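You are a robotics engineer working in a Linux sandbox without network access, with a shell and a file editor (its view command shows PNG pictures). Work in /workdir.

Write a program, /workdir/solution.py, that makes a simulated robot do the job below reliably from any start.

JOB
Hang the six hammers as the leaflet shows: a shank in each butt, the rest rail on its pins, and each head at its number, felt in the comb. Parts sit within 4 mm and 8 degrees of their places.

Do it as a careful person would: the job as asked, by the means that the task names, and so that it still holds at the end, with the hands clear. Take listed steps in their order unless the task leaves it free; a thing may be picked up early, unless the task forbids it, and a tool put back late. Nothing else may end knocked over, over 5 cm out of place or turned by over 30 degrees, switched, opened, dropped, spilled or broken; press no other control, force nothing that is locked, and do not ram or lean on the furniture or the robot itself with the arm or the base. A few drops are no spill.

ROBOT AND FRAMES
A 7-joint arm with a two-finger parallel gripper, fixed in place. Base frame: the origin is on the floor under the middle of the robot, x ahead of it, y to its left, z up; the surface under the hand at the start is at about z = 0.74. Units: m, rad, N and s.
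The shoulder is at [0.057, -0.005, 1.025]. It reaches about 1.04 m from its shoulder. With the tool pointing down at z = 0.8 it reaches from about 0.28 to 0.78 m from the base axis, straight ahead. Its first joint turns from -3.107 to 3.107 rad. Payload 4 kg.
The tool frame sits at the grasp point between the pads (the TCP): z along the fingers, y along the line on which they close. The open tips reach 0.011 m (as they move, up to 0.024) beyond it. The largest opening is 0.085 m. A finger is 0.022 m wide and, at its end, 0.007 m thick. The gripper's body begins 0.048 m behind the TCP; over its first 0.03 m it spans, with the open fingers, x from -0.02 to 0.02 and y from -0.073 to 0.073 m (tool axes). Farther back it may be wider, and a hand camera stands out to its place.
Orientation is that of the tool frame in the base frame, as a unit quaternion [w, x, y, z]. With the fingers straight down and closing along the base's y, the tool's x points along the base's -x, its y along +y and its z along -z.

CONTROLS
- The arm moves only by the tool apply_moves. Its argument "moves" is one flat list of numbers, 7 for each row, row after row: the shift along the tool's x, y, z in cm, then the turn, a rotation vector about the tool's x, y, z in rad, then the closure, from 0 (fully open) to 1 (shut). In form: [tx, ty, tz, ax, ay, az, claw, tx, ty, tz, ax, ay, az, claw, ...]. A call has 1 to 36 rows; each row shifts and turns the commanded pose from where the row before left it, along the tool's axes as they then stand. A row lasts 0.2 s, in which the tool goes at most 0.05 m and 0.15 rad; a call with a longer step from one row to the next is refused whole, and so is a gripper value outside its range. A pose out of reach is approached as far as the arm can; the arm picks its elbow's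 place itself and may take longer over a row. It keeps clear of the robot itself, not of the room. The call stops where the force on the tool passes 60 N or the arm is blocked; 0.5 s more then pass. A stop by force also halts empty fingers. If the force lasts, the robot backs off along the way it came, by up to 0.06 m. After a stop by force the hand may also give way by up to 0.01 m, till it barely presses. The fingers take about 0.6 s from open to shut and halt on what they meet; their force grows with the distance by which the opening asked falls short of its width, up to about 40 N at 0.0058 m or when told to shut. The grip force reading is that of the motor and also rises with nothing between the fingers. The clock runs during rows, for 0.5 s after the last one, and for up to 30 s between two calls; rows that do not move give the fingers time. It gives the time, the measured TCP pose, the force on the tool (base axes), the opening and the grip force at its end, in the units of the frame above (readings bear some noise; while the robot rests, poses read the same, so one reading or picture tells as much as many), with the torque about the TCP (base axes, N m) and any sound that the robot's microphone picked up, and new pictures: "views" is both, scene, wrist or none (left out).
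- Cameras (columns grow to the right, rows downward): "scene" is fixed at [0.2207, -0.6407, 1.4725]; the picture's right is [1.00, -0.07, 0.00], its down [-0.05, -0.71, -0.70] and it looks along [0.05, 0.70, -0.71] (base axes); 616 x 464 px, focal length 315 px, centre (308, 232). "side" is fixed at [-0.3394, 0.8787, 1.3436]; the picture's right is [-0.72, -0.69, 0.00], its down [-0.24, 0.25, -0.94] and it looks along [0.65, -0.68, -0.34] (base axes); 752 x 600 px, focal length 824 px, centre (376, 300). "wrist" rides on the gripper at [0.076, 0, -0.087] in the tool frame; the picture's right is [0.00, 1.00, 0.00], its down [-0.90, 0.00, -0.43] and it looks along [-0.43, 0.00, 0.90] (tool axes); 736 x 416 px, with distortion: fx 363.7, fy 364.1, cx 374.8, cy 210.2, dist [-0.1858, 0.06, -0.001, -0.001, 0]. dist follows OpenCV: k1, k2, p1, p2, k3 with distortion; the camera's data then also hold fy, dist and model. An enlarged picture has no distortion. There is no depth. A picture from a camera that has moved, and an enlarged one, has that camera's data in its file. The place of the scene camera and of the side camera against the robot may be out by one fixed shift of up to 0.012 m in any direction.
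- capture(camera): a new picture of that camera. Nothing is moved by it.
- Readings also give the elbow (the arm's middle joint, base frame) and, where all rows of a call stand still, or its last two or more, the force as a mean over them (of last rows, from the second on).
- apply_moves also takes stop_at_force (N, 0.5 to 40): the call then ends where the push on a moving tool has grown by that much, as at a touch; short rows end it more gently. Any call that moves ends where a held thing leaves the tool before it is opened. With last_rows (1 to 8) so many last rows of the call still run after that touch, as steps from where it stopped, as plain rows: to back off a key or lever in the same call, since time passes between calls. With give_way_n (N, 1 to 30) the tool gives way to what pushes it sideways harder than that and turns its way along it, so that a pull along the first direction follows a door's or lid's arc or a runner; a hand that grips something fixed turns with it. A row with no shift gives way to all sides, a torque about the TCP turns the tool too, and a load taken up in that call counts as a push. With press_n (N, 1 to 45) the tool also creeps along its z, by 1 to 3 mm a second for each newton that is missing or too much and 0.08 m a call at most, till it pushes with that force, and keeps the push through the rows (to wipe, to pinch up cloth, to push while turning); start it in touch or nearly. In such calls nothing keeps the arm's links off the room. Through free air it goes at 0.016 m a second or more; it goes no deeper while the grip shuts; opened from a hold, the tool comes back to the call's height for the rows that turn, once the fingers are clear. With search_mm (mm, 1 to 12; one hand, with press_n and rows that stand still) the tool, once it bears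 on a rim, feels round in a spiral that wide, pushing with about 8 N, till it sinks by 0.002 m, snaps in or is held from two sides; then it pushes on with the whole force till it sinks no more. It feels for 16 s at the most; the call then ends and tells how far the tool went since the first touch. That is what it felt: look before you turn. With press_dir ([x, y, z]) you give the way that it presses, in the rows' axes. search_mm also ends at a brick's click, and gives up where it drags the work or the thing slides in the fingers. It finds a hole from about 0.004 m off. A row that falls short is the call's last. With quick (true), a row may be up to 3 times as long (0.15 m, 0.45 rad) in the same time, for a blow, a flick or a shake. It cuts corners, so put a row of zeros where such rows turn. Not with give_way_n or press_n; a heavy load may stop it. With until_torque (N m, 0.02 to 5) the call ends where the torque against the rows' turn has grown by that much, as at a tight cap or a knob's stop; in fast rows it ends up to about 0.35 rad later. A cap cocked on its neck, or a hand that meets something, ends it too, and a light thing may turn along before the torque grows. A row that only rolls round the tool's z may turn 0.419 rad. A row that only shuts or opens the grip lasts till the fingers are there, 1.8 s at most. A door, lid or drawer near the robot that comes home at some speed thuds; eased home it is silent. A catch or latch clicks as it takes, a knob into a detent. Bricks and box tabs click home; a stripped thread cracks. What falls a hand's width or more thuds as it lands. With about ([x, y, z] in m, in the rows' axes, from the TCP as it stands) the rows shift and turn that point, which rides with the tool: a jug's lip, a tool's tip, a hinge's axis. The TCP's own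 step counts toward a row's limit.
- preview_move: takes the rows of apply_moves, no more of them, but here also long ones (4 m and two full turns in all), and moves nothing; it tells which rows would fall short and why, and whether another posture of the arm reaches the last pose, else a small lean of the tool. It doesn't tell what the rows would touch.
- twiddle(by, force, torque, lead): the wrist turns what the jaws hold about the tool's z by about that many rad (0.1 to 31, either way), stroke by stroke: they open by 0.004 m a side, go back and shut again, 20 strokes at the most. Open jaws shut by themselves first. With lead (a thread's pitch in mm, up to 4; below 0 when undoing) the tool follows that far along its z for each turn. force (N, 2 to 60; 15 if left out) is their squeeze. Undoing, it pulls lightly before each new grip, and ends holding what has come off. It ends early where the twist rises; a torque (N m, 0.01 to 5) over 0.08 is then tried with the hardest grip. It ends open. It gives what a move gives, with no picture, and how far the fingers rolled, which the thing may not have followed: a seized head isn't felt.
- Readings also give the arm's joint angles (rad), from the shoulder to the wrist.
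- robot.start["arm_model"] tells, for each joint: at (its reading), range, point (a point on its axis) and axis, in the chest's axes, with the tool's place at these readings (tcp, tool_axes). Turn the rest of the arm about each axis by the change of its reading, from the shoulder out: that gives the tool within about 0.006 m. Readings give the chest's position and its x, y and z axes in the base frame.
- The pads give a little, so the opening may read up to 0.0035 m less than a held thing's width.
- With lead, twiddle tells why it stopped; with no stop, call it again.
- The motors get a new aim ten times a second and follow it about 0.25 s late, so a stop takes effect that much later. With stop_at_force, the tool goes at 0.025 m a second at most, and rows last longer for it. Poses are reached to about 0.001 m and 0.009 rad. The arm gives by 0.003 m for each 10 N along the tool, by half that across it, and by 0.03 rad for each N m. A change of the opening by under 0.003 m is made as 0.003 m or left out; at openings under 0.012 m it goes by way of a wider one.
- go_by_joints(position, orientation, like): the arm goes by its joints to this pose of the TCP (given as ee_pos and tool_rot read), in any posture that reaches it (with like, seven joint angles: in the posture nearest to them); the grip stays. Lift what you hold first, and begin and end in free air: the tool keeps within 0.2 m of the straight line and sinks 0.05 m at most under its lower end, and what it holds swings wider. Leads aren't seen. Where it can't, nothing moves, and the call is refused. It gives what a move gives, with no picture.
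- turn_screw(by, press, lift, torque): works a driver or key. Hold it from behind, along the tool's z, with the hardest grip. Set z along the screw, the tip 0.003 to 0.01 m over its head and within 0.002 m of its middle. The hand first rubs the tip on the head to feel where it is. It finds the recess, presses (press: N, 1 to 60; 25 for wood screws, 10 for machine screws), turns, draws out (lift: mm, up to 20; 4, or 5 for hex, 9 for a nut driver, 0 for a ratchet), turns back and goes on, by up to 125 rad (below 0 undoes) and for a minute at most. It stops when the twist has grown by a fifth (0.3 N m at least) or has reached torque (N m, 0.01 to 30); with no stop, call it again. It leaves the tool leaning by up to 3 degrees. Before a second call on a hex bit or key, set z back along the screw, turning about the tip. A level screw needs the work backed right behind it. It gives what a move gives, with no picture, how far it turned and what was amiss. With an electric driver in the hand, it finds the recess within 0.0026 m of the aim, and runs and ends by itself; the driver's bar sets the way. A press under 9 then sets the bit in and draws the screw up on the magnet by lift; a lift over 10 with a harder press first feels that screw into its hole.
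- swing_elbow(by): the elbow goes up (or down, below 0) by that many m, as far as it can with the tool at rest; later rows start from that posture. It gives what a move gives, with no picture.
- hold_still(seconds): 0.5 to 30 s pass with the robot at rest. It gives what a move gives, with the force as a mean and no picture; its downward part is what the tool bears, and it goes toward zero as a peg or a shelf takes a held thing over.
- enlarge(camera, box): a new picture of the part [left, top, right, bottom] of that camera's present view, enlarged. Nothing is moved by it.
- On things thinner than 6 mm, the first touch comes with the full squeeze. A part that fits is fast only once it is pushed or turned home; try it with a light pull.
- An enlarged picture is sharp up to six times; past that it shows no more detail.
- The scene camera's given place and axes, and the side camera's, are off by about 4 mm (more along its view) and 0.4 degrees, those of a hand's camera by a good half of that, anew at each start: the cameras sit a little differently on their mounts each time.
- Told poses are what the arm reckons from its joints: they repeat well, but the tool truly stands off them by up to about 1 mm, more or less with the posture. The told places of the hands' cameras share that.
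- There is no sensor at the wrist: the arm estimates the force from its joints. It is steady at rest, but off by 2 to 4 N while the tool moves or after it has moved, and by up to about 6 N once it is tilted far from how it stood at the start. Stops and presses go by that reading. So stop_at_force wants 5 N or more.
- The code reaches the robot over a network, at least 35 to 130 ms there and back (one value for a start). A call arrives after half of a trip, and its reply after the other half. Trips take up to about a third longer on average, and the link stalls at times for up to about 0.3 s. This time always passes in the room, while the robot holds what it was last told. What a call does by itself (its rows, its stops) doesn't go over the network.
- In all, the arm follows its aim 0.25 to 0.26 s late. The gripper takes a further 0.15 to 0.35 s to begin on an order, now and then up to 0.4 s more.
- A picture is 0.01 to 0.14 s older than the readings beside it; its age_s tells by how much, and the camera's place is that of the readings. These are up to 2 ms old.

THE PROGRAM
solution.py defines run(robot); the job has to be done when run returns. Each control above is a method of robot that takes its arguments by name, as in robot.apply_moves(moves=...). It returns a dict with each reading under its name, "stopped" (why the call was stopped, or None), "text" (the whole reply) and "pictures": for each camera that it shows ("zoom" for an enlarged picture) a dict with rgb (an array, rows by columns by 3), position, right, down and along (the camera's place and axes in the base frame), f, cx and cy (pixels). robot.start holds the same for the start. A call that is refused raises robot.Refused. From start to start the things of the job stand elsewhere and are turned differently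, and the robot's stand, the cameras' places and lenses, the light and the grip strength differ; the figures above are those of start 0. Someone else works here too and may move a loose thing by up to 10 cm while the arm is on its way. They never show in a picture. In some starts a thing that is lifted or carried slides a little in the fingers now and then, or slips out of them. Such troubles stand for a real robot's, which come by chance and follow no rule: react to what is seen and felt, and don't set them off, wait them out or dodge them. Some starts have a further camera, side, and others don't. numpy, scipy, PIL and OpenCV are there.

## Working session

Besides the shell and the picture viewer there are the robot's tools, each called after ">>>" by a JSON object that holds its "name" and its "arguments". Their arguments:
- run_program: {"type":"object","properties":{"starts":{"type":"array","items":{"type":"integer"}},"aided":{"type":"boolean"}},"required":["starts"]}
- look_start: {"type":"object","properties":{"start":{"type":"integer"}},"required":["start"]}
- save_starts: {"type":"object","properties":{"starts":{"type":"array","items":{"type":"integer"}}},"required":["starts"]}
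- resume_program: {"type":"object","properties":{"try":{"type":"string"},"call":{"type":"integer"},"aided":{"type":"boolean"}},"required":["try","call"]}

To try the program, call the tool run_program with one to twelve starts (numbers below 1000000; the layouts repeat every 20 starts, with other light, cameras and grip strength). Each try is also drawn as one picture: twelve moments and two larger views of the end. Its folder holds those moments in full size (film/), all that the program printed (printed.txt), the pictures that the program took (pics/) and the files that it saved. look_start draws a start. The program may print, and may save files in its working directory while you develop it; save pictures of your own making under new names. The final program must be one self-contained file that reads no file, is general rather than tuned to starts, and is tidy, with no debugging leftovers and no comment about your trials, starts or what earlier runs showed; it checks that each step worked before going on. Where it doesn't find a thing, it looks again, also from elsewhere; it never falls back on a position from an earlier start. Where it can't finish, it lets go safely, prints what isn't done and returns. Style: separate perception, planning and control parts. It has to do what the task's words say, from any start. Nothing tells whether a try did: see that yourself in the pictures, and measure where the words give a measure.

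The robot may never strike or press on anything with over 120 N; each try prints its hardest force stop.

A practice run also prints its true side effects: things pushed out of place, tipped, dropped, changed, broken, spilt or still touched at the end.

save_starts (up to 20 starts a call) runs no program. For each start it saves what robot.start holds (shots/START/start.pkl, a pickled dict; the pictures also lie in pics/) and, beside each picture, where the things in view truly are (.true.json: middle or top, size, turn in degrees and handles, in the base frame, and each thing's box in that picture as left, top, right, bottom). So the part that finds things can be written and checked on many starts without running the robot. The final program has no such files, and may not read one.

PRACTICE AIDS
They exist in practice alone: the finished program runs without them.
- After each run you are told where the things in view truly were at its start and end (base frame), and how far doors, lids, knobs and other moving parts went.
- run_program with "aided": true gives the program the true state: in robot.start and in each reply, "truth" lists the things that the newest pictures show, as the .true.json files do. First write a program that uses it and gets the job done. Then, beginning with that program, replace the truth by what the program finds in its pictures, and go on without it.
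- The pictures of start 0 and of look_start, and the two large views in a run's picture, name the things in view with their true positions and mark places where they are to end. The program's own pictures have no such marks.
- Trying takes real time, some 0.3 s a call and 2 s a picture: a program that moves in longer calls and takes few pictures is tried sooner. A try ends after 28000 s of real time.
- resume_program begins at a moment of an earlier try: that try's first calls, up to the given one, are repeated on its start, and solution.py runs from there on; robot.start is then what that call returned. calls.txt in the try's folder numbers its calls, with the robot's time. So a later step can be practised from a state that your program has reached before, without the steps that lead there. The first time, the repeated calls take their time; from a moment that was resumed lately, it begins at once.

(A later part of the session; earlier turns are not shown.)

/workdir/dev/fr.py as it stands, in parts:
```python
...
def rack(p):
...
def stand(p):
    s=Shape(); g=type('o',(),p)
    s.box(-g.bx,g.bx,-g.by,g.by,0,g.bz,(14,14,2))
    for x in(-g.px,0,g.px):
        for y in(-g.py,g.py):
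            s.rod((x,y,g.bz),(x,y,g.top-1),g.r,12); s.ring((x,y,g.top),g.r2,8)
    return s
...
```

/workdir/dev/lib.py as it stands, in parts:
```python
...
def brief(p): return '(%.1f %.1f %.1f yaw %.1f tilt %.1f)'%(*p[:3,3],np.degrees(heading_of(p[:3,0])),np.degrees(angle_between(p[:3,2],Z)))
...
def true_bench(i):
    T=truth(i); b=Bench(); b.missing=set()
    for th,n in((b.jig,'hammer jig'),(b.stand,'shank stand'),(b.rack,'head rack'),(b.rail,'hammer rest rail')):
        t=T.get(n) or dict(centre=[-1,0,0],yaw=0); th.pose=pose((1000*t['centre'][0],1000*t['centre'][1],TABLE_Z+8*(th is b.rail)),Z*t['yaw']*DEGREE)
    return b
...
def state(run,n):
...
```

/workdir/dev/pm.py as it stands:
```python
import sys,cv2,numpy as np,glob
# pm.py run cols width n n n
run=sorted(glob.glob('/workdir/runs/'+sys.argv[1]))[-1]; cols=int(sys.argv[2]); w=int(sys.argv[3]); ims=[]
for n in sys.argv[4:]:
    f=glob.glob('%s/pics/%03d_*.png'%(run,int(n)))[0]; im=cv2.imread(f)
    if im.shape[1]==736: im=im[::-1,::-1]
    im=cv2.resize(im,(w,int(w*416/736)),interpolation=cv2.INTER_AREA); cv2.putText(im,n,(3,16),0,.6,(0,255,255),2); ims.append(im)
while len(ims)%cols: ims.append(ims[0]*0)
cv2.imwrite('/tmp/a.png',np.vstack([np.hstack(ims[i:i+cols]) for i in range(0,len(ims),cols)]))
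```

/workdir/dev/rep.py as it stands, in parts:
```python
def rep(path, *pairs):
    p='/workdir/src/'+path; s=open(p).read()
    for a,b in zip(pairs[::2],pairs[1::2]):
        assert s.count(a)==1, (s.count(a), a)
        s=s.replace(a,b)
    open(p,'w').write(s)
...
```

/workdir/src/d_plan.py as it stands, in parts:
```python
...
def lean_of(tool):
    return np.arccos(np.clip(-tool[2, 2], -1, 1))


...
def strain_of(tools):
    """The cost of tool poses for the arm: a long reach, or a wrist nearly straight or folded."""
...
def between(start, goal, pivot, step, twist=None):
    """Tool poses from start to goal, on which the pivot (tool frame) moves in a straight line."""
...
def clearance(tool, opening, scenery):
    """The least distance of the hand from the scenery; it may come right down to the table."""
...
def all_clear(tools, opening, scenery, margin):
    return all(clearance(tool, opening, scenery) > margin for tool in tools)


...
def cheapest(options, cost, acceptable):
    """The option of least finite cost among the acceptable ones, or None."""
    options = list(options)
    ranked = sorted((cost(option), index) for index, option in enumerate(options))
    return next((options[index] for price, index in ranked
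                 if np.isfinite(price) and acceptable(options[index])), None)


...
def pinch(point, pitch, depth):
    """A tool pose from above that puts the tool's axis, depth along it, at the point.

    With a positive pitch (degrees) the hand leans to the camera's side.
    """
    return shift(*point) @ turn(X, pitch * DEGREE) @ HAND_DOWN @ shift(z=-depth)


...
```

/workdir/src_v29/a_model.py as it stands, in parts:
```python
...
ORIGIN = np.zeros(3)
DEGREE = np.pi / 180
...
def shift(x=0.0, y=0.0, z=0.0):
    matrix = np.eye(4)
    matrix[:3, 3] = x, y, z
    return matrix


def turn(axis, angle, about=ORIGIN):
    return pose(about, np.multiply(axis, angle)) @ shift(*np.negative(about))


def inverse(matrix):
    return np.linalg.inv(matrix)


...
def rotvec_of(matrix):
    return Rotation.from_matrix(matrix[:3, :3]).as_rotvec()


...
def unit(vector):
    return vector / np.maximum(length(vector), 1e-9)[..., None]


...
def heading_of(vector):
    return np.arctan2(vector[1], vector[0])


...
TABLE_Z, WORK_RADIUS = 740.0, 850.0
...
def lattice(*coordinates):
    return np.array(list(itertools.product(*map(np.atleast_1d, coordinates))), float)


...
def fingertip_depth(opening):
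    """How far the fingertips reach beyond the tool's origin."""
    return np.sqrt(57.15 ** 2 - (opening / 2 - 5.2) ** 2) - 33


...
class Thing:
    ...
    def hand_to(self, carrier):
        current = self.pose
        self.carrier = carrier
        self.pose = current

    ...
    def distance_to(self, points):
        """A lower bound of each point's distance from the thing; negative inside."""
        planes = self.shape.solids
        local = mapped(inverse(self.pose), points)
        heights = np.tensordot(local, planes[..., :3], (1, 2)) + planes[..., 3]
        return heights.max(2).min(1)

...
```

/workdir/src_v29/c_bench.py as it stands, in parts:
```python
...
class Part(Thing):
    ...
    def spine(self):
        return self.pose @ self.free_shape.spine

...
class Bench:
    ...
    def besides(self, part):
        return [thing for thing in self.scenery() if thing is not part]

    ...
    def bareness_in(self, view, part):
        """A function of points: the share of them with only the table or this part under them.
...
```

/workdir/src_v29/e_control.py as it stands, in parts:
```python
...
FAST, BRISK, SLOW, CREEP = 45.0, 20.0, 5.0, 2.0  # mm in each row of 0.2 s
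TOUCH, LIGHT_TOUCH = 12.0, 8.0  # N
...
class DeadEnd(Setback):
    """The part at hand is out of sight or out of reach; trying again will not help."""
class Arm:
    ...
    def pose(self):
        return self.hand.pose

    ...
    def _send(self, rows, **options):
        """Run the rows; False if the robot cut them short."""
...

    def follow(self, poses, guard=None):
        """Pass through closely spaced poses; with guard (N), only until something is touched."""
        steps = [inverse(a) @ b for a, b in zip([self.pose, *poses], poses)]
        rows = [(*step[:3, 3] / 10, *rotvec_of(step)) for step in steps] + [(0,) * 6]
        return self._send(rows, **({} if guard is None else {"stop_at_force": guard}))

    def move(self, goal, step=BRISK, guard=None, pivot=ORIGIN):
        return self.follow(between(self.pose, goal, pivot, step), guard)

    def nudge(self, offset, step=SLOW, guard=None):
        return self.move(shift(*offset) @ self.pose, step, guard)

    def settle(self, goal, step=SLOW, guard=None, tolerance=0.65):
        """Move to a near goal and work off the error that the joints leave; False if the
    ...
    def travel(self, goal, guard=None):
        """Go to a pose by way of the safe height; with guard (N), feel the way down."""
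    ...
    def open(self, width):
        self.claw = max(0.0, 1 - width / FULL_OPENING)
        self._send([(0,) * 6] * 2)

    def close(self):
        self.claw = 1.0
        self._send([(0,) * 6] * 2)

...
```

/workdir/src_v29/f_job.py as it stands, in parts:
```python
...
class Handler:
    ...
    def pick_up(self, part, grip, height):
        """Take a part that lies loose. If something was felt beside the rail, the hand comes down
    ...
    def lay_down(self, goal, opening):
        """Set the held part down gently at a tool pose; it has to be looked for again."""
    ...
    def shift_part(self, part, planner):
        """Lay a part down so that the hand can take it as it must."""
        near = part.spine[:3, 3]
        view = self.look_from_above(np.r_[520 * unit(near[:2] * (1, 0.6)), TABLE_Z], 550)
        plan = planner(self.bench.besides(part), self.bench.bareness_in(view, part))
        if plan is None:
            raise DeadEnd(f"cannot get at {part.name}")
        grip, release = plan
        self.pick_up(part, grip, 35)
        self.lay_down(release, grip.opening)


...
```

>>> {"name": "run_program", "arguments": {"starts": [817,802,804,811,813,814,815,816,818,819,800,801]}}

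```text
start 817: the program ran to its end; ended at 713 s after 436 calls; force stops 0; side effects: none; picture: runs/040_start817/film.png
truly, at the start (base frame, m): hammer jig middle [0.741, -0.114, 0.828], turned -84.0 degrees; hammer shank middle [0.6, 0.149, 0.802], turned -84.0 degrees; felt hammer head middle [0.558, -0.142, 0.779], turned -87.0 degrees; hammer shank middle [0.647, 0.154, 0.802], turned -84.0 degrees; felt hammer head middle [0.564, -0.27, 0.779], turned -87.0 degrees; hammer shank middle [0.604, 0.11, 0.802], turned -84.0 degrees; felt hammer head middle [0.561, -0.206, 0.779], turned -87.0 degrees; hammer shank middle [0.651, 0.114, 0.802], turned -84.0 degrees; felt hammer head middle [0.557, -0.11, 0.779], turned -87.0 degrees; hammer shank middle [0.608, 0.07, 0.802], turned -84.0 degrees; felt hammer head middle [0.563, -0.238, 0.779], turned -87.0 degrees; hammer shank middle [0.655, 0.075, 0.802], turned -84.0 degrees; felt hammer head middle [0.56, -0.174, 0.779], turned -87.0 degrees; hammer rest rail middle [0.747, -0.386, 0.748], turned 19.0 degrees; wing nut middle [0.647, 0.376, 0.749], turned -90.0 degrees; shank stand middle [0.627, 0.112, 0.755], turned -84.0 degrees
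truly, at the end (base frame, m): hammer jig middle [0.741, -0.114, 0.828], turned -84.0 degrees; hammer shank middle [0.734, -0.099, 0.866], turned -104.0 degrees; felt hammer head middle [0.753, -0.032, 0.917], turned -84.0 degrees; hammer shank middle [0.744, -0.195, 0.866], turned -114.0 degrees; felt hammer head middle [0.757, -0.064, 0.917], turned -84.0 degrees; hammer shank middle [0.731, -0.067, 0.866], turned -101.0 degrees; felt hammer head middle [0.76, -0.096, 0.917], turned -84.0 degrees; hammer shank middle [0.741, -0.163, 0.866], turned -105.0 degrees; felt hammer head middle [0.764, -0.128, 0.917], turned -84.0 degrees; hammer shank middle [0.727, -0.035, 0.866], turned -95.0 degrees; felt hammer head middle [0.768, -0.16, 0.917], turned -84.0 degrees; hammer shank middle [0.738, -0.131, 0.866], turned -102.0 degrees; felt hammer head middle [0.771, -0.192, 0.917], turned -84.0 degrees; hammer rest rail middle [0.721, -0.116, 0.866], turned -84.0 degrees; head rack middle [0.557, -0.191, 0.761], turned -87.0 degrees; shank stand middle [0.627, 0.11, 0.755], turned -84.0 degrees

start 802: the program ran to its end; ended at 528 s after 373 calls; force stops 0; side effects: none; picture: runs/040_start802/film.png
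truly, at the start (base frame, m): hammer jig middle [0.685, 0.03, 0.828], turned -79.0 degrees; hammer shank middle [0.469, 0.186, 0.802], turned -96.0 degrees; felt hammer head middle [0.447, -0.012, 0.779], turned -71.0 degrees; hammer shank middle [0.517, 0.181, 0.802], turned -96.0 degrees; felt hammer head middle [0.489, -0.133, 0.779], turned -71.0 degrees; hammer shank middle [0.465, 0.147, 0.802], turned -96.0 degrees; felt hammer head middle [0.468, -0.073, 0.779], turned -71.0 degrees; hammer shank middle [0.513, 0.141, 0.802], turned -96.0 degrees; felt hammer head middle [0.436, 0.018, 0.779], turned -71.0 degrees; hammer shank middle [0.461, 0.107, 0.802], turned -96.0 degrees; felt hammer head middle [0.478, -0.103, 0.779], turned -71.0 degrees; hammer shank middle [0.508, 0.102, 0.802], turned -96.0 degrees; felt hammer head middle [0.457, -0.043, 0.779], turned -71.0 degrees; hammer rest rail middle [0.608, -0.35, 0.748], turned -167.0 degrees; head rack middle [0.459, -0.059, 0.761], turned -71.0 degrees; shank stand middle [0.489, 0.144, 0.755], turned -96.0 degrees
truly, at the end (base frame, m): hammer jig middle [0.685, 0.03, 0.828], turned -79.0 degrees; hammer shank middle [0.676, 0.045, 0.867], turned -128.0 degrees; felt hammer head middle [0.692, 0.113, 0.917], turned -79.0 degrees; hammer shank middle [0.695, -0.049, 0.866], turned -125.0 degrees; felt hammer head middle [0.698, 0.081, 0.917], turned -79.0 degrees; hammer shank middle [0.671, 0.076, 0.866], turned -109.0 degrees; felt hammer head middle [0.701, 0.05, 0.917], turned -79.0 degrees; hammer shank middle [0.689, -0.018, 0.866], turned -116.0 degrees; felt hammer head middle [0.708, 0.019, 0.917], turned -79.0 degrees; hammer shank middle [0.665, 0.108, 0.866], turned -99.0 degrees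; felt hammer head middle [0.715, -0.014, 0.917], turned -79.0 degrees; hammer shank middle [0.683, 0.013, 0.866], turned -108.0 degrees; felt hammer head middle [0.721, -0.044, 0.917], turned -79.0 degrees; hammer rest rail middle [0.666, 0.026, 0.866], turned -79.0 degrees; leaflet middle [0.931, -0.025, 0.873], turned -91.0 degrees; shank stand middle [0.489, 0.143, 0.755], turned -96.0 degrees

start 804: the program ran to its end; ended at 532 s after 370 calls; force stops 0; side effects: none; picture: runs/040_start804/film.png
truly, at the start (base frame, m): hammer jig middle [0.677, 0.0, 0.828], turned 88.0 degrees; hammer shank middle [0.373, 0.187, 0.802], turned -104.0 degrees; felt hammer head middle [0.481, -0.021, 0.779], turned -118.0 degrees; hammer shank middle [0.42, 0.175, 0.802], turned -104.0 degrees; felt hammer head middle [0.421, -0.134, 0.779], turned -118.0 degrees; hammer shank middle [0.363, 0.148, 0.802], turned -104.0 degrees; felt hammer head middle [0.451, -0.078, 0.779], turned -118.0 degrees; hammer shank middle [0.41, 0.136, 0.802], turned -104.0 degrees; felt hammer head middle [0.496, 0.007, 0.779], turned -118.0 degrees; hammer shank middle [0.353, 0.109, 0.802], turned -104.0 degrees; felt hammer head middle [0.436, -0.106, 0.779], turned -118.0 degrees; hammer shank middle [0.4, 0.097, 0.802], turned -104.0 degrees; felt hammer head middle [0.466, -0.049, 0.779], turned -118.0 degrees; hammer rest rail middle [0.621, -0.325, 0.748], turned -7.0 degrees; head rack middle [0.455, -0.062, 0.761], turned -118.0 degrees; shank stand middle [0.387, 0.142, 0.755], turned -104.0 degrees
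truly, at the end (base frame, m): hammer jig middle [0.677, 0.0, 0.828], turned 88.0 degrees; hammer shank middle [0.682, 0.016, 0.866], turned -135.0 degrees; felt hammer head middle [0.653, -0.079, 0.917], turned 88.0 degrees; hammer shank middle [0.684, 0.08, 0.866], turned -124.0 degrees; felt hammer head middle [0.654, -0.047, 0.917], turned 88.0 degrees; hammer shank middle [0.68, -0.048, 0.866], turned -134.0 degrees; felt hammer head middle [0.654, -0.016, 0.917], turned 88.0 degrees; hammer shank middle [0.684, 0.048, 0.867], turned -121.0 degrees; felt hammer head middle [0.656, 0.017, 0.917], turned 88.0 degrees; hammer shank middle [0.679, -0.08, 0.866], turned -133.0 degrees; felt hammer head middle [0.658, 0.049, 0.917], turned 88.0 degrees; hammer shank middle [0.681, -0.016, 0.866], turned -121.0 degrees; felt hammer head middle [0.658, 0.081, 0.917], turned 88.0 degrees; hammer rest rail middle [0.696, -0.001, 0.866], turned 88.0 degrees; leaflet middle [0.875, -0.003, 0.873], turned -91.0 degrees; head rack middle [0.454, -0.063, 0.761], turned -118.0 degrees

start 811: the program ran to its end; ended at 522 s after 364 calls; force stops 0; side effects: none; picture: runs/040_start811/film.png
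truly, at the start (base frame, m): hammer jig middle [0.658, 0.067, 0.828], turned -86.0 degrees; hammer shank middle [0.396, 0.286, 0.802], turned -76.0 degrees; felt hammer head middle [0.472, 0.1, 0.779], turned -92.0 degrees; hammer shank middle [0.442, 0.298, 0.802], turned -76.0 degrees; felt hammer head middle [0.468, -0.028, 0.779], turned -92.0 degrees; hammer shank middle [0.406, 0.247, 0.802], turned -76.0 degrees; felt hammer head middle [0.47, 0.036, 0.779], turned -92.0 degrees; hammer shank middle [0.452, 0.259, 0.802], turned -76.0 degrees; felt hammer head middle [0.473, 0.132, 0.779], turned -92.0 degrees; hammer shank middle [0.416, 0.208, 0.802], turned -76.0 degrees; felt hammer head middle [0.469, 0.004, 0.779], turned -92.0 degrees; hammer shank middle [0.462, 0.22, 0.802], turned -76.0 degrees; felt hammer head middle [0.471, 0.068, 0.779], turned -92.0 degrees; hammer rest rail middle [0.524, -0.163, 0.748], turned 20.0 degrees; brass wing nut middle [0.645, -0.443, 0.822], turned -90.0 degrees; left pedal middle [0.597, -0.468, 0.779], turned -90.0 degrees
truly, at the end (base frame, m): hammer jig middle [0.658, 0.067, 0.828], turned -86.0 degrees; hammer shank middle [0.652, 0.083, 0.867], turned -106.0 degrees; felt hammer head middle [0.674, 0.149, 0.917], turned -86.0 degrees; hammer shank middle [0.659, -0.013, 0.866], turned -90.0 degrees; felt hammer head middle [0.673, 0.116, 0.917], turned -86.0 degrees; hammer shank middle [0.648, 0.114, 0.867], turned -102.0 degrees; felt hammer head middle [0.68, 0.084, 0.917], turned -86.0 degrees; hammer shank middle [0.656, 0.019, 0.866], turned -106.0 degrees; felt hammer head middle [0.681, 0.053, 0.917], turned -86.0 degrees; hammer shank middle [0.648, 0.147, 0.866], turned -93.0 degrees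; felt hammer head middle [0.683, 0.02, 0.917], turned -86.0 degrees; hammer shank middle [0.654, 0.051, 0.866], turned -99.0 degrees; felt hammer head middle [0.685, -0.012, 0.917], turned -86.0 degrees; hammer rest rail middle [0.639, 0.066, 0.866], turned -86.0 degrees; head rack middle [0.466, 0.052, 0.761], turned -92.0 degrees; leaflet middle [0.922, -0.034, 0.873], turned -90.0 degrees

start 813: the program ran to its end; ended at 525 s after 358 calls; force stops 0; side effects: none; picture: runs/040_start813/film.png
truly, at the start (base frame, m): hammer jig middle [0.741, -0.093, 0.828], turned -86.0 degrees; hammer shank middle [0.509, 0.124, 0.802], turned -89.0 degrees; felt hammer head middle [0.552, -0.081, 0.779], turned -78.0 degrees; hammer shank middle [0.557, 0.124, 0.802], turned -89.0 degrees; felt hammer head middle [0.579, -0.206, 0.779], turned -78.0 degrees; hammer shank middle [0.51, 0.084, 0.802], turned -89.0 degrees; felt hammer head middle [0.566, -0.143, 0.779], turned -78.0 degrees; hammer shank middle [0.558, 0.084, 0.802], turned -89.0 degrees; felt hammer head middle [0.546, -0.05, 0.779], turned -78.0 degrees; hammer shank middle [0.51, 0.044, 0.802], turned -89.0 degrees; felt hammer head middle [0.573, -0.175, 0.779], turned -78.0 degrees; hammer shank middle [0.558, 0.044, 0.802], turned -89.0 degrees; felt hammer head middle [0.559, -0.112, 0.779], turned -78.0 degrees; hammer rest rail middle [0.761, -0.287, 0.748], turned 8.0 degrees; shank stand middle [0.534, 0.084, 0.755], turned -89.0 degrees; head rack middle [0.559, -0.129, 0.761], turned -78.0 degrees
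truly, at the end (base frame, m): hammer jig middle [0.741, -0.093, 0.828], turned -86.0 degrees; hammer shank middle [0.735, -0.077, 0.866], turned -96.0 degrees; felt hammer head middle [0.757, -0.011, 0.917], turned -86.0 degrees; hammer shank middle [0.741, -0.173, 0.866], turned -118.0 degrees; felt hammer head middle [0.758, -0.043, 0.917], turned -86.0 degrees; hammer shank middle [0.732, -0.045, 0.866], turned -104.0 degrees; felt hammer head middle [0.761, -0.075, 0.917], turned -86.0 degrees; hammer shank middle [0.739, -0.141, 0.866], turned -103.0 degrees; felt hammer head middle [0.764, -0.107, 0.917], turned -86.0 degrees; hammer shank middle [0.73, -0.013, 0.866], turned -103.0 degrees; felt hammer head middle [0.765, -0.139, 0.917], turned -86.0 degrees; hammer shank middle [0.737, -0.109, 0.866], turned -102.0 degrees; felt hammer head middle [0.767, -0.171, 0.917], turned -86.0 degrees; hammer rest rail middle [0.721, -0.094, 0.866], turned -86.0 degrees; head rack middle [0.559, -0.13, 0.761], turned -78.0 degrees; leaflet middle [1.02, -0.093, 0.873], turned -86.0 degrees

start 814: the program ran to its end; ended at 522 s after 376 calls; force stops 0; side effects: none; picture: runs/040_start814/film.png
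truly, at the start (base frame, m): hammer jig middle [0.722, 0.047, 0.828], turned 76.0 degrees; hammer shank middle [0.496, 0.27, 0.802], turned -96.0 degrees; felt hammer head middle [0.486, 0.066, 0.779], turned -82.0 degrees; hammer shank middle [0.543, 0.265, 0.802], turned -96.0 degrees; felt hammer head middle [0.504, -0.06, 0.779], turned -82.0 degrees; hammer shank middle [0.492, 0.23, 0.802], turned -96.0 degrees; felt hammer head middle [0.495, 0.003, 0.779], turned -82.0 degrees; hammer shank middle [0.539, 0.225, 0.802], turned -96.0 degrees; felt hammer head middle [0.481, 0.098, 0.779], turned -82.0 degrees; hammer shank middle [0.488, 0.19, 0.802], turned -96.0 degrees; felt hammer head middle [0.499, -0.029, 0.779], turned -82.0 degrees; hammer shank middle [0.535, 0.186, 0.802], turned -96.0 degrees; felt hammer head middle [0.49, 0.035, 0.779], turned -82.0 degrees; hammer rest rail middle [0.641, -0.226, 0.748], turned 14.0 degrees; head rack middle [0.488, 0.018, 0.761], turned -82.0 degrees; shank stand middle [0.516, 0.228, 0.755], turned -96.0 degrees
truly, at the end (base frame, m): hammer jig middle [0.722, 0.047, 0.828], turned 76.0 degrees; hammer shank middle [0.723, 0.03, 0.866], turned -124.0 degrees; felt hammer head middle [0.681, -0.026, 0.917], turned 75.0 degrees; hammer shank middle [0.747, 0.123, 0.866], turned -115.0 degrees; felt hammer head middle [0.69, 0.006, 0.917], turned 75.0 degrees; hammer shank middle [0.715, -0.001, 0.866], turned -123.0 degrees; felt hammer head middle [0.697, 0.037, 0.917], turned 75.0 degrees; hammer shank middle [0.739, 0.092, 0.866], turned -115.0 degrees; felt hammer head middle [0.705, 0.067, 0.917], turned 75.0 degrees; hammer shank middle [0.707, -0.032, 0.866], turned -123.0 degrees; felt hammer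 head middle [0.713, 0.099, 0.917], turned 75.0 degrees; hammer shank middle [0.731, 0.061, 0.866], turned -114.0 degrees; felt hammer head middle [0.721, 0.129, 0.917], turned 76.0 degrees; hammer rest rail middle [0.741, 0.041, 0.866], turned 76.0 degrees; leaflet middle [0.952, 0.045, 0.873], turned -87.0 degrees; head rack middle [0.488, 0.018, 0.761], turned -82.0 degrees

start 815: the program ran to its end; ended at 597 s after 388 calls; force stops 0; side effects: none; picture: runs/040_start815/film.png
truly, at the start (base frame, m): hammer jig middle [0.61, 0.071, 0.828], turned 96.0 degrees; hammer shank middle [0.374, 0.25, 0.802], turned -97.0 degrees; felt hammer head middle [0.422, -0.07, 0.779], turned -102.0 degrees; hammer shank middle [0.421, 0.244, 0.802], turned -97.0 degrees; felt hammer head middle [0.395, -0.195, 0.779], turned -102.0 degrees; hammer shank middle [0.369, 0.21, 0.802], turned -97.0 degrees; felt hammer head middle [0.408, -0.132, 0.779], turned -102.0 degrees; hammer shank middle [0.417, 0.204, 0.802], turned -97.0 degrees; felt hammer head middle [0.429, -0.039, 0.779], turned -102.0 degrees; hammer shank middle [0.364, 0.17, 0.802], turned -97.0 degrees; felt hammer head middle [0.401, -0.164, 0.779], turned -102.0 degrees; hammer shank middle [0.412, 0.164, 0.802], turned -97.0 degrees; felt hammer head middle [0.415, -0.101, 0.779], turned -102.0 degrees; hammer rest rail middle [0.59, -0.219, 0.748], turned -133.0 degrees; shank stand middle [0.393, 0.207, 0.755], turned -97.0 degrees
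truly, at the end (base frame, m): hammer jig middle [0.61, 0.071, 0.828], turned 96.0 degrees; hammer shank middle [0.613, 0.088, 0.866], turned -127.0 degrees; felt hammer head middle [0.596, -0.011, 0.917], turned 96.0 degrees; hammer shank middle [0.606, 0.152, 0.866], turned -116.0 degrees; felt hammer head middle [0.594, 0.021, 0.917], turned 96.0 degrees; hammer shank middle [0.62, 0.024, 0.867], turned -129.0 degrees; felt hammer head middle [0.59, 0.053, 0.917], turned 96.0 degrees; hammer shank middle [0.609, 0.12, 0.866], turned -114.0 degrees; felt hammer head middle [0.587, 0.085, 0.917], turned 96.0 degrees; hammer shank middle [0.623, -0.008, 0.866], turned -129.0 degrees; felt hammer head middle [0.583, 0.117, 0.917], turned 96.0 degrees; hammer shank middle [0.616, 0.056, 0.866], turned -117.0 degrees; felt hammer head middle [0.58, 0.149, 0.917], turned 96.0 degrees; hammer rest rail middle [0.629, 0.073, 0.866], turned 96.0 degrees; leaflet middle [0.829, 0.017, 0.873], turned -89.0 degrees; shank stand middle [0.393, 0.206, 0.755], turned -97.0 degrees

start 816: the program ran to its end; ended at 567 s after 364 calls; force stops 0; side effects: none; picture: runs/040_start816/film.png
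truly, at the start (base frame, m): hammer jig middle [0.647, -0.027, 0.828], turned -100.0 degrees; hammer shank middle [0.435, 0.243, 0.802], turned -104.0 degrees; felt hammer head middle [0.47, -0.046, 0.779], turned -84.0 degrees; hammer shank middle [0.481, 0.231, 0.802], turned -104.0 degrees; felt hammer head middle [0.483, -0.173, 0.779], turned -84.0 degrees; hammer shank middle [0.425, 0.204, 0.802], turned -104.0 degrees; felt hammer head middle [0.476, -0.11, 0.779], turned -84.0 degrees; hammer shank middle [0.471, 0.192, 0.802], turned -104.0 degrees; felt hammer head middle [0.467, -0.014, 0.779], turned -84.0 degrees; hammer shank middle [0.415, 0.165, 0.802], turned -104.0 degrees; felt hammer head middle [0.48, -0.142, 0.779], turned -84.0 degrees; hammer shank middle [0.461, 0.153, 0.802], turned -104.0 degrees; felt hammer head middle [0.473, -0.078, 0.779], turned -84.0 degrees; hammer rest rail middle [0.589, -0.311, 0.748], turned -10.0 degrees; head rack middle [0.471, -0.094, 0.761], turned -84.0 degrees; shank stand middle [0.448, 0.198, 0.755], turned -104.0 degrees
truly, at the end (base frame, m): hammer jig middle [0.647, -0.027, 0.828], turned -100.0 degrees; hammer shank middle [0.639, -0.042, 0.866], turned -141.0 degrees; felt hammer head middle [0.681, 0.048, 0.917], turned -99.0 degrees; hammer shank middle [0.628, -0.105, 0.866], turned -143.0 degrees; felt hammer head middle [0.676, 0.017, 0.917], turned -99.0 degrees; hammer shank middle [0.65, 0.022, 0.866], turned -132.0 degrees; felt hammer head middle [0.671, -0.015, 0.917], turned -99.0 degrees; hammer shank middle [0.633, -0.073, 0.866], turned -139.0 degrees; felt hammer head middle [0.665, -0.046, 0.917], turned -100.0 degrees; hammer shank middle [0.655, 0.053, 0.866], turned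 -123.0 degrees; felt hammer head middle [0.659, -0.078, 0.917], turned -100.0 degrees; hammer shank middle [0.644, -0.011, 0.867], turned -126.0 degrees; felt hammer head middle [0.654, -0.109, 0.917], turned -99.0 degrees; hammer rest rail middle [0.627, -0.023, 0.866], turned -99.0 degrees; leaflet middle [0.896, 0.056, 0.873], turned -94.0 degrees; head rack middle [0.47, -0.092, 0.761], turned -84.0 degrees

start 818: the program ran to its end; ended at 508 s after 369 calls; force stops 0; side effects: none; picture: runs/040_start818/film.png
truly, at the start (base frame, m): hammer jig middle [0.67, 0.118, 0.828], turned -89.0 degrees; hammer shank middle [0.421, 0.289, 0.802], turned -77.0 degrees; felt hammer head middle [0.435, 0.068, 0.779], turned -79.0 degrees; hammer shank middle [0.468, 0.3, 0.802], turned -77.0 degrees; felt hammer head middle [0.46, -0.058, 0.779], turned -79.0 degrees; hammer shank middle [0.43, 0.25, 0.802], turned -77.0 degrees; felt hammer head middle [0.447, 0.005, 0.779], turned -79.0 degrees; hammer shank middle [0.476, 0.261, 0.802], turned -77.0 degrees; felt hammer head middle [0.429, 0.099, 0.779], turned -79.0 degrees; hammer shank middle [0.438, 0.211, 0.802], turned -77.0 degrees; felt hammer head middle [0.454, -0.026, 0.779], turned -79.0 degrees; hammer shank middle [0.485, 0.222, 0.802], turned -77.0 degrees; felt hammer head middle [0.441, 0.037, 0.779], turned -79.0 degrees; hammer rest rail middle [0.497, -0.149, 0.748], turned -174.0 degrees; shank stand middle [0.453, 0.256, 0.755], turned -77.0 degrees; head rack middle [0.44, 0.02, 0.761], turned -79.0 degrees
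truly, at the end (base frame, m): hammer jig middle [0.67, 0.118, 0.828], turned -89.0 degrees; hammer shank middle [0.665, 0.134, 0.866], turned -104.0 degrees; felt hammer head middle [0.691, 0.198, 0.917], turned -89.0 degrees; hammer shank middle [0.666, 0.038, 0.866], turned -109.0 degrees; felt hammer head middle [0.691, 0.166, 0.917], turned -89.0 degrees; hammer shank middle [0.664, 0.166, 0.866], turned -97.0 degrees; felt hammer head middle [0.692, 0.134, 0.917], turned -89.0 degrees; hammer shank middle [0.666, 0.07, 0.867], turned -102.0 degrees; felt hammer head middle [0.692, 0.102, 0.917], turned -89.0 degrees; hammer shank middle [0.664, 0.198, 0.866], turned -88.0 degrees; felt hammer head middle [0.692, 0.07, 0.917], turned -89.0 degrees; hammer shank middle [0.665, 0.102, 0.867], turned -96.0 degrees; felt hammer head middle [0.692, 0.038, 0.917], turned -89.0 degrees; hammer rest rail middle [0.651, 0.118, 0.866], turned -89.0 degrees; leaflet middle [0.916, 0.02, 0.873], turned -86.0 degrees; head rack middle [0.441, 0.018, 0.761], turned -79.0 degrees

start 819: the program ran to its end; ended at 135 s after 54 calls; force stops 0; side effects: none; picture: runs/040_start819/film.png
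truly, at the start (base frame, m): hammer jig middle [0.727, -0.014, 0.828], turned 89.0 degrees; hammer shank middle [0.542, 0.192, 0.802], turned -100.0 degrees; felt hammer head middle [0.579, -0.104, 0.779], turned -96.0 degrees; hammer shank middle [0.589, 0.184, 0.802], turned -100.0 degrees; felt hammer head middle [0.565, -0.231, 0.779], turned -96.0 degrees; hammer shank middle [0.535, 0.153, 0.802], turned -100.0 degrees; felt hammer head middle [0.572, -0.168, 0.779], turned -96.0 degrees; hammer shank middle [0.582, 0.145, 0.802], turned -100.0 degrees; felt hammer head middle [0.583, -0.072, 0.779], turned -96.0 degrees; hammer shank middle [0.528, 0.113, 0.802], turned -100.0 degrees; felt hammer head middle [0.569, -0.2, 0.779], turned -96.0 degrees; hammer shank middle [0.575, 0.105, 0.802], turned -100.0 degrees; felt hammer head middle [0.576, -0.136, 0.779], turned -96.0 degrees; hammer rest rail middle [0.725, -0.307, 0.748], turned -176.0 degrees; shank stand middle [0.559, 0.149, 0.755], turned -100.0 degrees; head rack middle [0.57, -0.151, 0.761], turned -96.0 degrees
truly, at the end (base frame, m): hammer jig middle [0.727, -0.014, 0.828], turned 89.0 degrees; hammer shank middle [0.542, 0.192, 0.802], turned -100.0 degrees; felt hammer head middle [0.579, -0.104, 0.779], turned -96.0 degrees; hammer shank middle [0.589, 0.183, 0.802], turned -100.0 degrees; felt hammer head middle [0.565, -0.231, 0.779], turned -96.0 degrees; hammer shank middle [0.535, 0.152, 0.802], turned -100.0 degrees; felt hammer head middle [0.572, -0.168, 0.779], turned -96.0 degrees; hammer shank middle [0.582, 0.144, 0.802], turned -100.0 degrees; felt hammer head middle [0.583, -0.072, 0.779], turned -96.0 degrees; hammer shank middle [0.632, -0.098, 0.743], turned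 177.0 degrees; felt hammer head middle [0.569, -0.2, 0.779], turned -96.0 degrees; hammer shank middle [0.575, 0.105, 0.802], turned -100.0 degrees; felt hammer head middle [0.576, -0.136, 0.779], turned -96.0 degrees; hammer rest rail middle [0.725, -0.307, 0.748], turned -176.0 degrees
Stopped: cannot get at shank 1. Not hung: shank 1, shank 2, shank 3, shank 4, shank 5, shank 6, the rail, head 1, head 2, head 3, head 4, head 5, head 6.

start 800: the program ran to its end; ended at 499 s after 357 calls; force stops 0; side effects: none; picture: runs/040_start800/film.png
truly, at the start (base frame, m): hammer jig middle [0.609, 0.059, 0.828], turned -76.0 degrees; hammer shank middle [0.346, 0.266, 0.802], turned -85.0 degrees; felt hammer head middle [0.413, 0.067, 0.779], turned -93.0 degrees; hammer shank middle [0.394, 0.27, 0.802], turned -85.0 degrees; felt hammer head middle [0.407, -0.061, 0.779], turned -93.0 degrees; hammer shank middle [0.35, 0.226, 0.802], turned -85.0 degrees; felt hammer head middle [0.41, 0.003, 0.779], turned -93.0 degrees; hammer shank middle [0.398, 0.231, 0.802], turned -85.0 degrees; felt hammer head middle [0.415, 0.099, 0.779], turned -93.0 degrees; hammer shank middle [0.354, 0.186, 0.802], turned -85.0 degrees; felt hammer head middle [0.408, -0.029, 0.779], turned -93.0 degrees; hammer shank middle [0.402, 0.191, 0.802], turned -85.0 degrees; felt hammer head middle [0.412, 0.035, 0.779], turned -93.0 degrees; hammer rest rail middle [0.609, -0.236, 0.748], turned 176.0 degrees; shank stand middle [0.374, 0.228, 0.755], turned -85.0 degrees; wing nut middle [0.497, 0.526, 0.749], turned -90.0 degrees
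truly, at the end (base frame, m): hammer jig middle [0.609, 0.059, 0.828], turned -76.0 degrees; hammer shank middle [0.6, 0.074, 0.866], turned -120.0 degrees; felt hammer head middle [0.612, 0.143, 0.917], turned -76.0 degrees; hammer shank middle [0.623, -0.02, 0.866], turned -126.0 degrees; felt hammer head middle [0.619, 0.111, 0.917], turned -76.0 degrees; hammer shank middle [0.593, 0.105, 0.866], turned -112.0 degrees; felt hammer head middle [0.626, 0.08, 0.917], turned -76.0 degrees; hammer shank middle [0.616, 0.012, 0.866], turned -118.0 degrees; felt hammer head middle [0.634, 0.049, 0.917], turned -76.0 degrees; hammer shank middle [0.586, 0.136, 0.866], turned -101.0 degrees; felt hammer head middle [0.641, 0.018, 0.917], turned -76.0 degrees; hammer shank middle [0.608, 0.043, 0.866], turned -110.0 degrees; felt hammer head middle [0.649, -0.014, 0.917], turned -76.0 degrees; hammer rest rail middle [0.59, 0.054, 0.866], turned -76.0 degrees; leaflet middle [0.858, 0.011, 0.873], turned -91.0 degrees; head rack middle [0.406, 0.022, 0.761], turned -92.0 degrees

start 801: the program ran to its end; ended at 560 s after 367 calls; force stops 0; side effects: none; picture: runs/040_start801/film.png
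truly, at the start (base frame, m): hammer jig middle [0.72, 0.107, 0.828], turned -77.0 degrees; hammer shank middle [0.503, 0.344, 0.802], turned -92.0 degrees; felt hammer head middle [0.524, 0.096, 0.779], turned -111.0 degrees; hammer shank middle [0.551, 0.342, 0.802], turned -92.0 degrees; felt hammer head middle [0.477, -0.024, 0.779], turned -111.0 degrees; hammer shank middle [0.502, 0.304, 0.802], turned -92.0 degrees; felt hammer head middle [0.501, 0.036, 0.779], turned -111.0 degrees; hammer shank middle [0.55, 0.302, 0.802], turned -92.0 degrees; felt hammer head middle [0.535, 0.126, 0.779], turned -111.0 degrees; hammer shank middle [0.501, 0.264, 0.802], turned -92.0 degrees; felt hammer head middle [0.489, 0.006, 0.779], turned -111.0 degrees; hammer shank middle [0.549, 0.262, 0.802], turned -92.0 degrees; felt hammer head middle [0.512, 0.066, 0.779], turned -111.0 degrees; hammer rest rail middle [0.603, -0.134, 0.748], turned 19.0 degrees; shank stand middle [0.526, 0.303, 0.755], turned -92.0 degrees
truly, at the end (base frame, m): hammer jig middle [0.72, 0.107, 0.828], turned -77.0 degrees; hammer shank middle [0.718, 0.09, 0.867], turned -121.0 degrees; felt hammer head middle [0.724, 0.189, 0.917], turned -77.0 degrees; hammer shank middle [0.733, 0.027, 0.866], turned -124.0 degrees; felt hammer head middle [0.73, 0.158, 0.917], turned -77.0 degrees; hammer shank middle [0.704, 0.152, 0.866], turned -115.0 degrees; felt hammer head middle [0.738, 0.127, 0.917], turned -77.0 degrees; hammer shank middle [0.726, 0.059, 0.866], turned -118.0 degrees; felt hammer head middle [0.743, 0.096, 0.917], turned -77.0 degrees; hammer shank middle [0.697, 0.183, 0.866], turned -106.0 degrees; felt hammer head middle [0.751, 0.064, 0.917], turned -77.0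 degrees; hammer shank middle [0.712, 0.121, 0.866], turned -110.0 degrees; felt hammer head middle [0.759, 0.033, 0.917], turned -77.0 degrees; hammer rest rail middle [0.701, 0.103, 0.866], turned -77.0 degrees; leaflet middle [0.959, 0.053, 0.873], turned -92.0 degrees; head rack middle [0.502, 0.051, 0.761], turned -112.0 degrees
```

```bash
cd /workdir && awk '{printf "%s %s %s | ",$1,$2,$4}' runs/040_start819/calls.txt | cut -c1-1700; echo; ls runs/040_start819/pics | grep png | tr '\n' ' '; L=$(ls runs/040_start819/pics | grep png | tail -6 | cut -c1-3); python dev/pm.py 040_start819 3 620 $L
```

```text
1 1.4 apply_moves | 2 1.5 enlarge | 3 3.0 apply_moves | 4 3.0 capture | 5 3.9 enlarge | 6 4.9 enlarge | 7 6.7 enlarge | 8 8.2 enlarge | 9 10.7 apply_moves | 10 13.0 apply_moves | 11 14.9 swing_elbow | 12 31.1 go_by_joints | 13 33.5 apply_moves | 14 34.5 apply_moves | 15 34.6 enlarge | 16 36.5 apply_moves | 17 42.7 apply_moves | 18 43.8 apply_moves | 19 43.9 enlarge | 20 45.0 apply_moves | 21 48.0 apply_moves | 22 49.0 apply_moves | 23 50.4 apply_moves | 24 52.4 apply_moves | 25 55.5 apply_moves | 26 56.6 apply_moves | 27 58.6 apply_moves | 28 64.0 apply_moves | 29 66.7 apply_moves | 30 68.4 swing_elbow | 31 84.2 go_by_joints | 32 88.4 apply_moves | 33 88.5 capture | 34 88.6 enlarge | 35 89.3 enlarge | 36 89.5 enlarge | 37 91.8 apply_moves | 38 91.9 capture | 39 99.7 apply_moves | 40 102.8 apply_moves | 41 102.8 capture | 42 105.1 apply_moves | 43 105.1 capture | 44 116.0 apply_moves | 45 118.1 apply_moves | 46 118.2 enlarge | 47 120.4 apply_moves | 48 120.5 enlarge | 49 122.5 apply_moves | 50 122.6 enlarge | 51 130.6 apply_moves | 52 132.8 apply_moves | 53 132.9 capture | 54 134.5 apply_moves | 

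000_scene.png 000_side.png 000_wrist.png 002_zoom.png 004_wrist.png 005_zoom.png 006_zoom.png 007_zoom.png 009_zoom.png 018_zoom.png 024_zoom.png 042_wrist.png 043_zoom.png 044_zoom.png 046_zoom.png 048_wrist.png 052_wrist.png 055_wrist.png 059_zoom.png 061_zoom.png 064_zoom.png 068_wrist.png 
```

View /tmp/a.png

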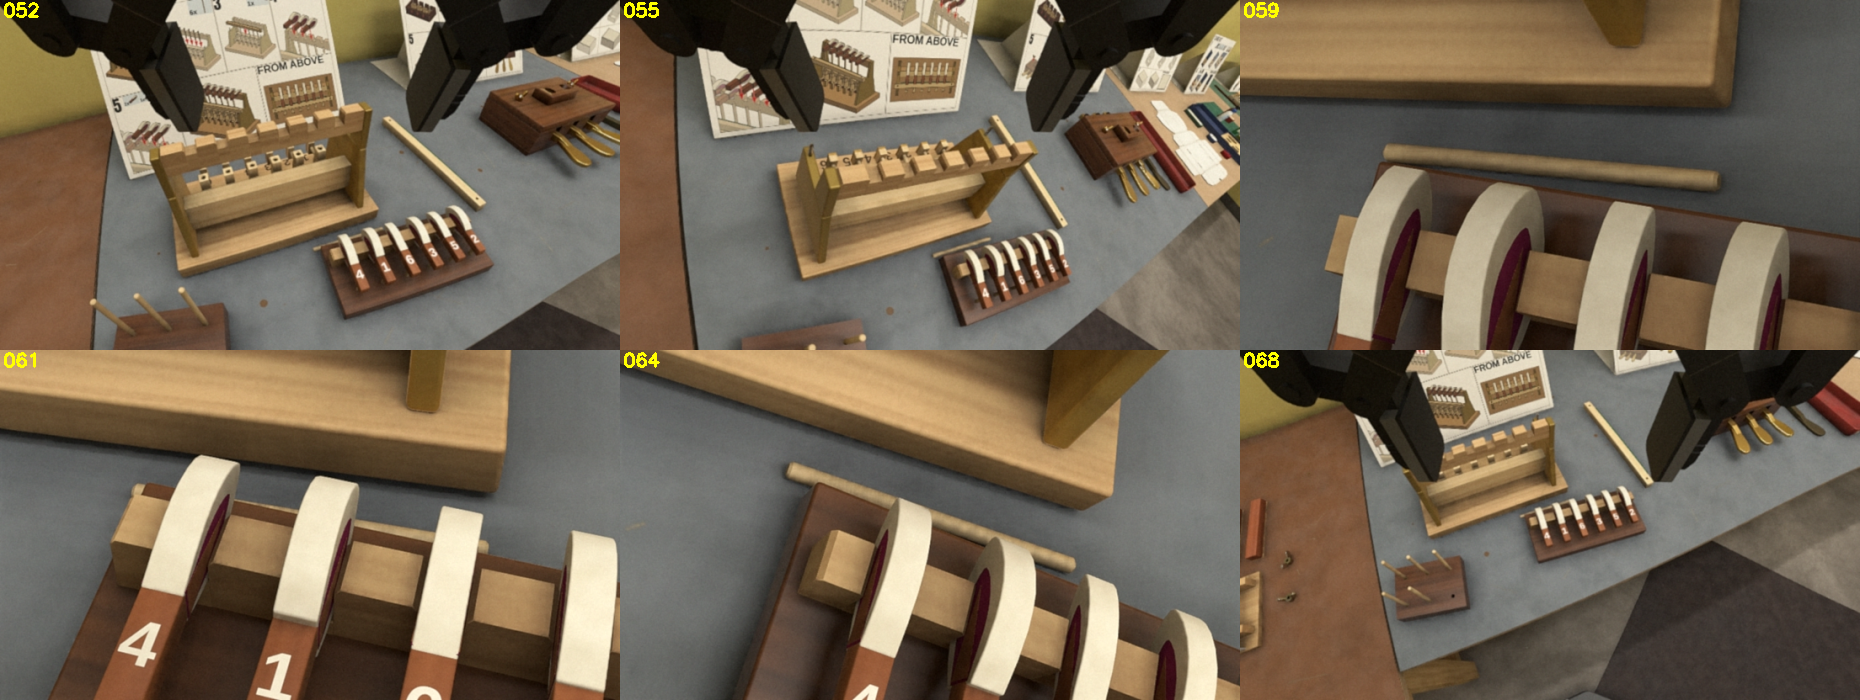

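```bash
cd /workdir && python - <<'EOF'
exec(open('dev/rep.py').read())
s=open('src/d_plan.py').read()
s=s.rstrip('\n')+'''


def plan_drag(part, scenery, bareness):
    """For a part that leaves the fingers no room: the tool pose that puts the shut fingertips on
    it, and the shift along its length that draws it into the open; or None."""
    points, along = part.points(), unit(part.spine[:3, 0] * (1, 1, 0))
    top = pose((*part.spine[:2, 3], points[:, 2].max()), Z * heading_of(along))
    tools = [top @ turn(Z, yaw * DEGREE) @ pinch(ORIGIN, lean, fingertip_depth(0))
             for yaw, lean in lattice(range(0, 360, 30), range(-20, 21, 10))]

    def gap(way):
        return min(thing.distance_to(points + way * along).min() for thing in scenery)

    def steps(way):
        return np.linspace(0, way, abs(way) // 15 + 1)

    gaps = {way: min(gap(way), 60) for way in range(-240, 241, 40)
            if way and min(map(gap, steps(way))) > -1
            and bareness(points + way * along, unseen=True) > 0.9}

    def cost(option):
        tool, way = option
        return (abs(way) / 8 - gaps[way] + lean_of(tool) / DEGREE
                + strain_of([tool, shift(*way * along) @ tool]))

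    def acceptable(option):
        tool, way = option
        path = [shift(z=rise) @ tool for rise in range(0, 121, 30)]
        path += [shift(*step * along) @ tool for step in steps(way)]
        return all_clear(path, 0, scenery, 1)

    option = cheapest(itertools.product(tools, gaps), cost, acceptable)
    return None if option is None else (option[0], option[1] * along)
'''
open('src/d_plan.py','w').write(s)
rep('e_control.py','''    def follow(self, poses, guard=None):
        """Pass through closely spaced poses; with guard (N), only until something is touched."""
        steps = [inverse(a) @ b for a, b in zip([self.pose, *poses], poses)]
        rows = [(*step[:3, 3] / 10, *rotvec_of(step)) for step in steps] + [(0,) * 6]
        return self._send(rows, **({} if guard is None else {"stop_at_force": guard}))
''','''    def _rows(self, poses):
        steps = [inverse(a) @ b for a, b in zip([self.pose, *poses], poses)]
        return [(*step[:3, 3] / 10, *rotvec_of(step)) for step in steps] + [(0,) * 6]

    def follow(self, poses, guard=None):
        """Pass through closely spaced poses; with guard (N), only until something is touched."""
        return self._send(self._rows(poses), **({} if guard is None else {"stop_at_force": guard}))

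    def wipe(self, offset):
        """Move over the table with the fingertips pressed lightly on what is under them."""
        poses = between(self.pose, shift(*offset) @ self.pose, ORIGIN, 1.6 * SLOW)
        return self._send(self._rows([self.pose] * 4 + poses), press_n=LIGHT_TOUCH)
''')
rep('f_job.py','''        plan = planner(self.bench.besides(part), self.bench.bareness_in(view, part))
        if plan is None:
            raise DeadEnd(f"cannot get at {part.name}")
        grip, release = plan
        self.pick_up(part, grip, 35)
        self.lay_down(release, grip.opening)
''','''        surroundings = self.bench.besides(part), self.bench.bareness_in(view, part)
        if plan := planner(*surroundings):
            grip, release = plan
            self.pick_up(part, grip, 35)
            self.lay_down(release, grip.opening)
        elif plan := plan_drag(part, *surroundings):
            self.drag(part, *plan)
        else:
            raise DeadEnd(f"cannot get at {part.name}")

    def drag(self, part, start, offset):
        """Draw a part over the table under the fingertips; it has to be looked for again."""
        arm = self.arm
        arm.close()
        arm.travel(shift(z=12) @ start, TOUCH)
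        arm.settle(shift(z=6) @ start, guard=TOUCH)
        arm.move(start, CREEP, LIGHT_TOUCH)
        arm.wipe(offset)
        arm.nudge(25 * Z, SLOW, TOUCH)
        part.pose = shift(*offset) @ part.pose
        self.bench.missing.add(part)
''')
EOF
cat > dev/t31.py <<'EOF'
exec(open('/workdir/dev/lib.py').read())
b=true_bench(19); b.stand.pose=pose((559,149,TABLE_Z),Z*-100*DEGREE); b.rack.pose=pose((573.5,-151.4,TABLE_Z),Z*-96*DEGREE)
s=b.shanks[0]; s.hand_to(None)
s.pose=pose((632,-98,743),Z*-96*DEGREE)@inverse(s.shape.spine)
t=time.time(); p=plan_drag(s,b.besides(s),lambda *_,unseen:1.0); print(p and (brief(p[0]),p[1]),time.time()-t)
EOF
python dev/t31.py; d=$(ls -d runs/03*_start519|tail -1); echo $d; grep -m1 -A8 "== fetch_shank" $d/log.txt | grep PIC
```

```text
None 2.034630537033081
runs/032_start519
PIC 8 f=450 t=20 call 15
```

```bash
cd /workdir && cat >> dev/t31.py <<'EOF'
b2=state('032_start519',8)[0]; print(brief(b2.rack.pose),brief(b2.jig.pose))
b.rack.pose=b2.rack.pose
sc=b.besides(s); pts=s.points(); along=unit(s.spine[:3,0])
print([(w,round(min(t.distance_to(pts+w*along).min() for t in sc),1)) for w in range(-240,241,40)])
top=pose((*s.spine[:2,3],pts[:,2].max()),Z*heading_of(along))
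for yaw in range(0,360,30):
    out=[]
    for lean in range(-20,21,10):
        tool=top@turn(Z,yaw*DEGREE)@pinch(ORIGIN,lean,fingertip_depth(0))
        out.append('%5.1f/%s'%(clearance(tool,0,sc),min(sc,key=lambda t:clearance(tool,0,[t])).name[:4]))
    print(yaw,*out)
EOF
python dev/t31.py
```

```text
None 1.9826252460479736
(569.9 -151.2 739.9 yaw -96.0 tilt 0.1) (726.4 -12.9 739.2 yaw 89.0 tilt 0.4)
[(-240, np.float64(-0.7)), (-200, np.float64(-0.8)), (-160, np.float64(-2.4)), (-120, np.float64(1.1)), (-80, np.float64(4.6)), (-40, np.float64(6.6)), (0, np.float64(6.6)), (40, np.float64(6.6)), (80, np.float64(6.6)), (120, np.float64(6.6)), (160, np.float64(-1.9)), (200, np.float64(-3.0)), (240, np.float64(-3.0))]
0 -24.4/jig -18.5/jig  -7.0/jig  -5.0/head -10.0/head
30 -24.2/jig -19.6/jig  -7.0/jig  -6.7/head  -8.7/head
60 -20.1/jig -14.4/jig -14.5/jig  -7.6/jig  -9.5/head
90  -9.8/jig  -4.7/head  -4.7/head -14.6/jig -15.8/jig
120 -10.1/head  -7.1/head  -7.2/jig -11.9/jig -13.5/jig
150  -8.7/head -17.1/jig -10.7/jig -20.0/jig -33.5/jig
180 -10.0/head -12.5/jig  -8.2/jig -18.5/jig -24.4/jig
210  -8.7/head -13.5/jig  -8.2/jig -19.6/jig -24.2/jig
240  -9.5/head  -7.6/jig -14.5/jig -14.4/jig -20.1/jig
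270 -15.8/jig -14.6/jig  -4.7/head  -6.0/jig  -9.8/jig
300 -13.5/jig -11.9/jig  -6.9/head  -7.1/head -10.1/head
330 -33.5/jig -20.0/jig  -9.4/jig  -6.7/head  -8.7/head
```

```bash
cd /workdir && cat > dev/t32.py <<'EOF'
exec(open('/workdir/dev/lib.py').read())
b=state('032_start519',8)[0]
s=b.shanks[0]; s.hand_to(None)
s.pose=pose((632,-98,743),Z*-93*DEGREE)@inverse(s.shape.spine)
sc=b.besides(s); pts=s.points(); along=unit(s.spine[:3,0])
print([(w,round(float(min(t.distance_to(pts+w*along).min() for t in sc)),1)) for w in range(-280,281,40)])
top=pose((*s.spine[:2,3],pts[:,2].max()),Z*heading_of(along))
res=[]
for x,y,yaw,lean in lattice((-45,0,45),(-6,0,6),(0,15,165,180,195,345),range(-15,16,5)):
    tool=top@shift(x,y)@turn(Z,yaw*DEGREE)@pinch(ORIGIN,lean,fingertip_depth(0))
    res.append((round(float(clearance(tool,0,sc)),1),x,y,yaw,lean,tool))
res.sort(key=lambda r:-r[0])
for r in res[:10]:
    print(*r[:5],[round(float(clearance(shift(*w*along)@r[5],0,sc))) for w in range(-240,241,30)])
EOF
python dev/t32.py
```

```text
[(-280, 7.6), (-240, 9.0), (-200, 10.1), (-160, 8.1), (-120, 9.5), (-80, 5.1), (-40, 6.6), (0, 6.5), (40, 5.9), (80, 8.1), (120, 10.2), (160, -5.5), (200, -2.8), (240, -2.8), (280, 3.4)]
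0.0 45.0 6.0 345.0 5.0 [-11, -11, -10, -11, -11, -10, -9, -9, 0, 1, 2, 2, 9, -6, -6, 9, 9]
-0.6 45.0 6.0 0.0 10.0 [-8, -4, -3, -2, -1, -3, -3, -4, -1, -1, 1, 2, 2, -5, -7, 8, 8]
-1.0 45.0 6.0 165.0 -10.0 [-14, -14, -14, -14, -15, -15, -15, -11, -1, -2, -1, -1, 5, -5, -6, 8, 8]
-1.0 45.0 6.0 345.0 10.0 [-9, -7, -6, -5, -4, -3, -3, -3, -1, -2, -1, -1, 5, -5, -6, 8, 8]
-1.9 45.0 0.0 345.0 0.0 [-7, -7, -7, -8, -8, -8, -8, -11, -2, 0, 1, 2, 6, -6, -6, 10, 10]
-2.0 -45.0 6.0 15.0 10.0 [1, -3, -8, -8, -6, -5, -4, -3, -2, -4, -5, -2, -2, 0, 0, 1, -6]
-2.1 45.0 6.0 15.0 10.0 [-8, -6, -5, -4, -3, -2, -4, -5, -2, -2, 0, 0, 1, -6, -7, 8, 8]
-2.2 0.0 6.0 15.0 10.0 [0, -9, -7, -6, -5, -4, -3, -3, -2, -4, -2, -3, -1, -2, 7, -7, 1]
-2.6 45.0 0.0 345.0 5.0 [-9, -8, -7, -7, -6, -7, -5, -4, -3, -2, -1, -2, 4, -5, -6, 9, 9]
-2.7 -45.0 6.0 345.0 10.0 [-2, -6, -5, -9, -7, -6, -5, -4, -3, -3, -3, -1, -2, -1, -1, 5, -5]
```

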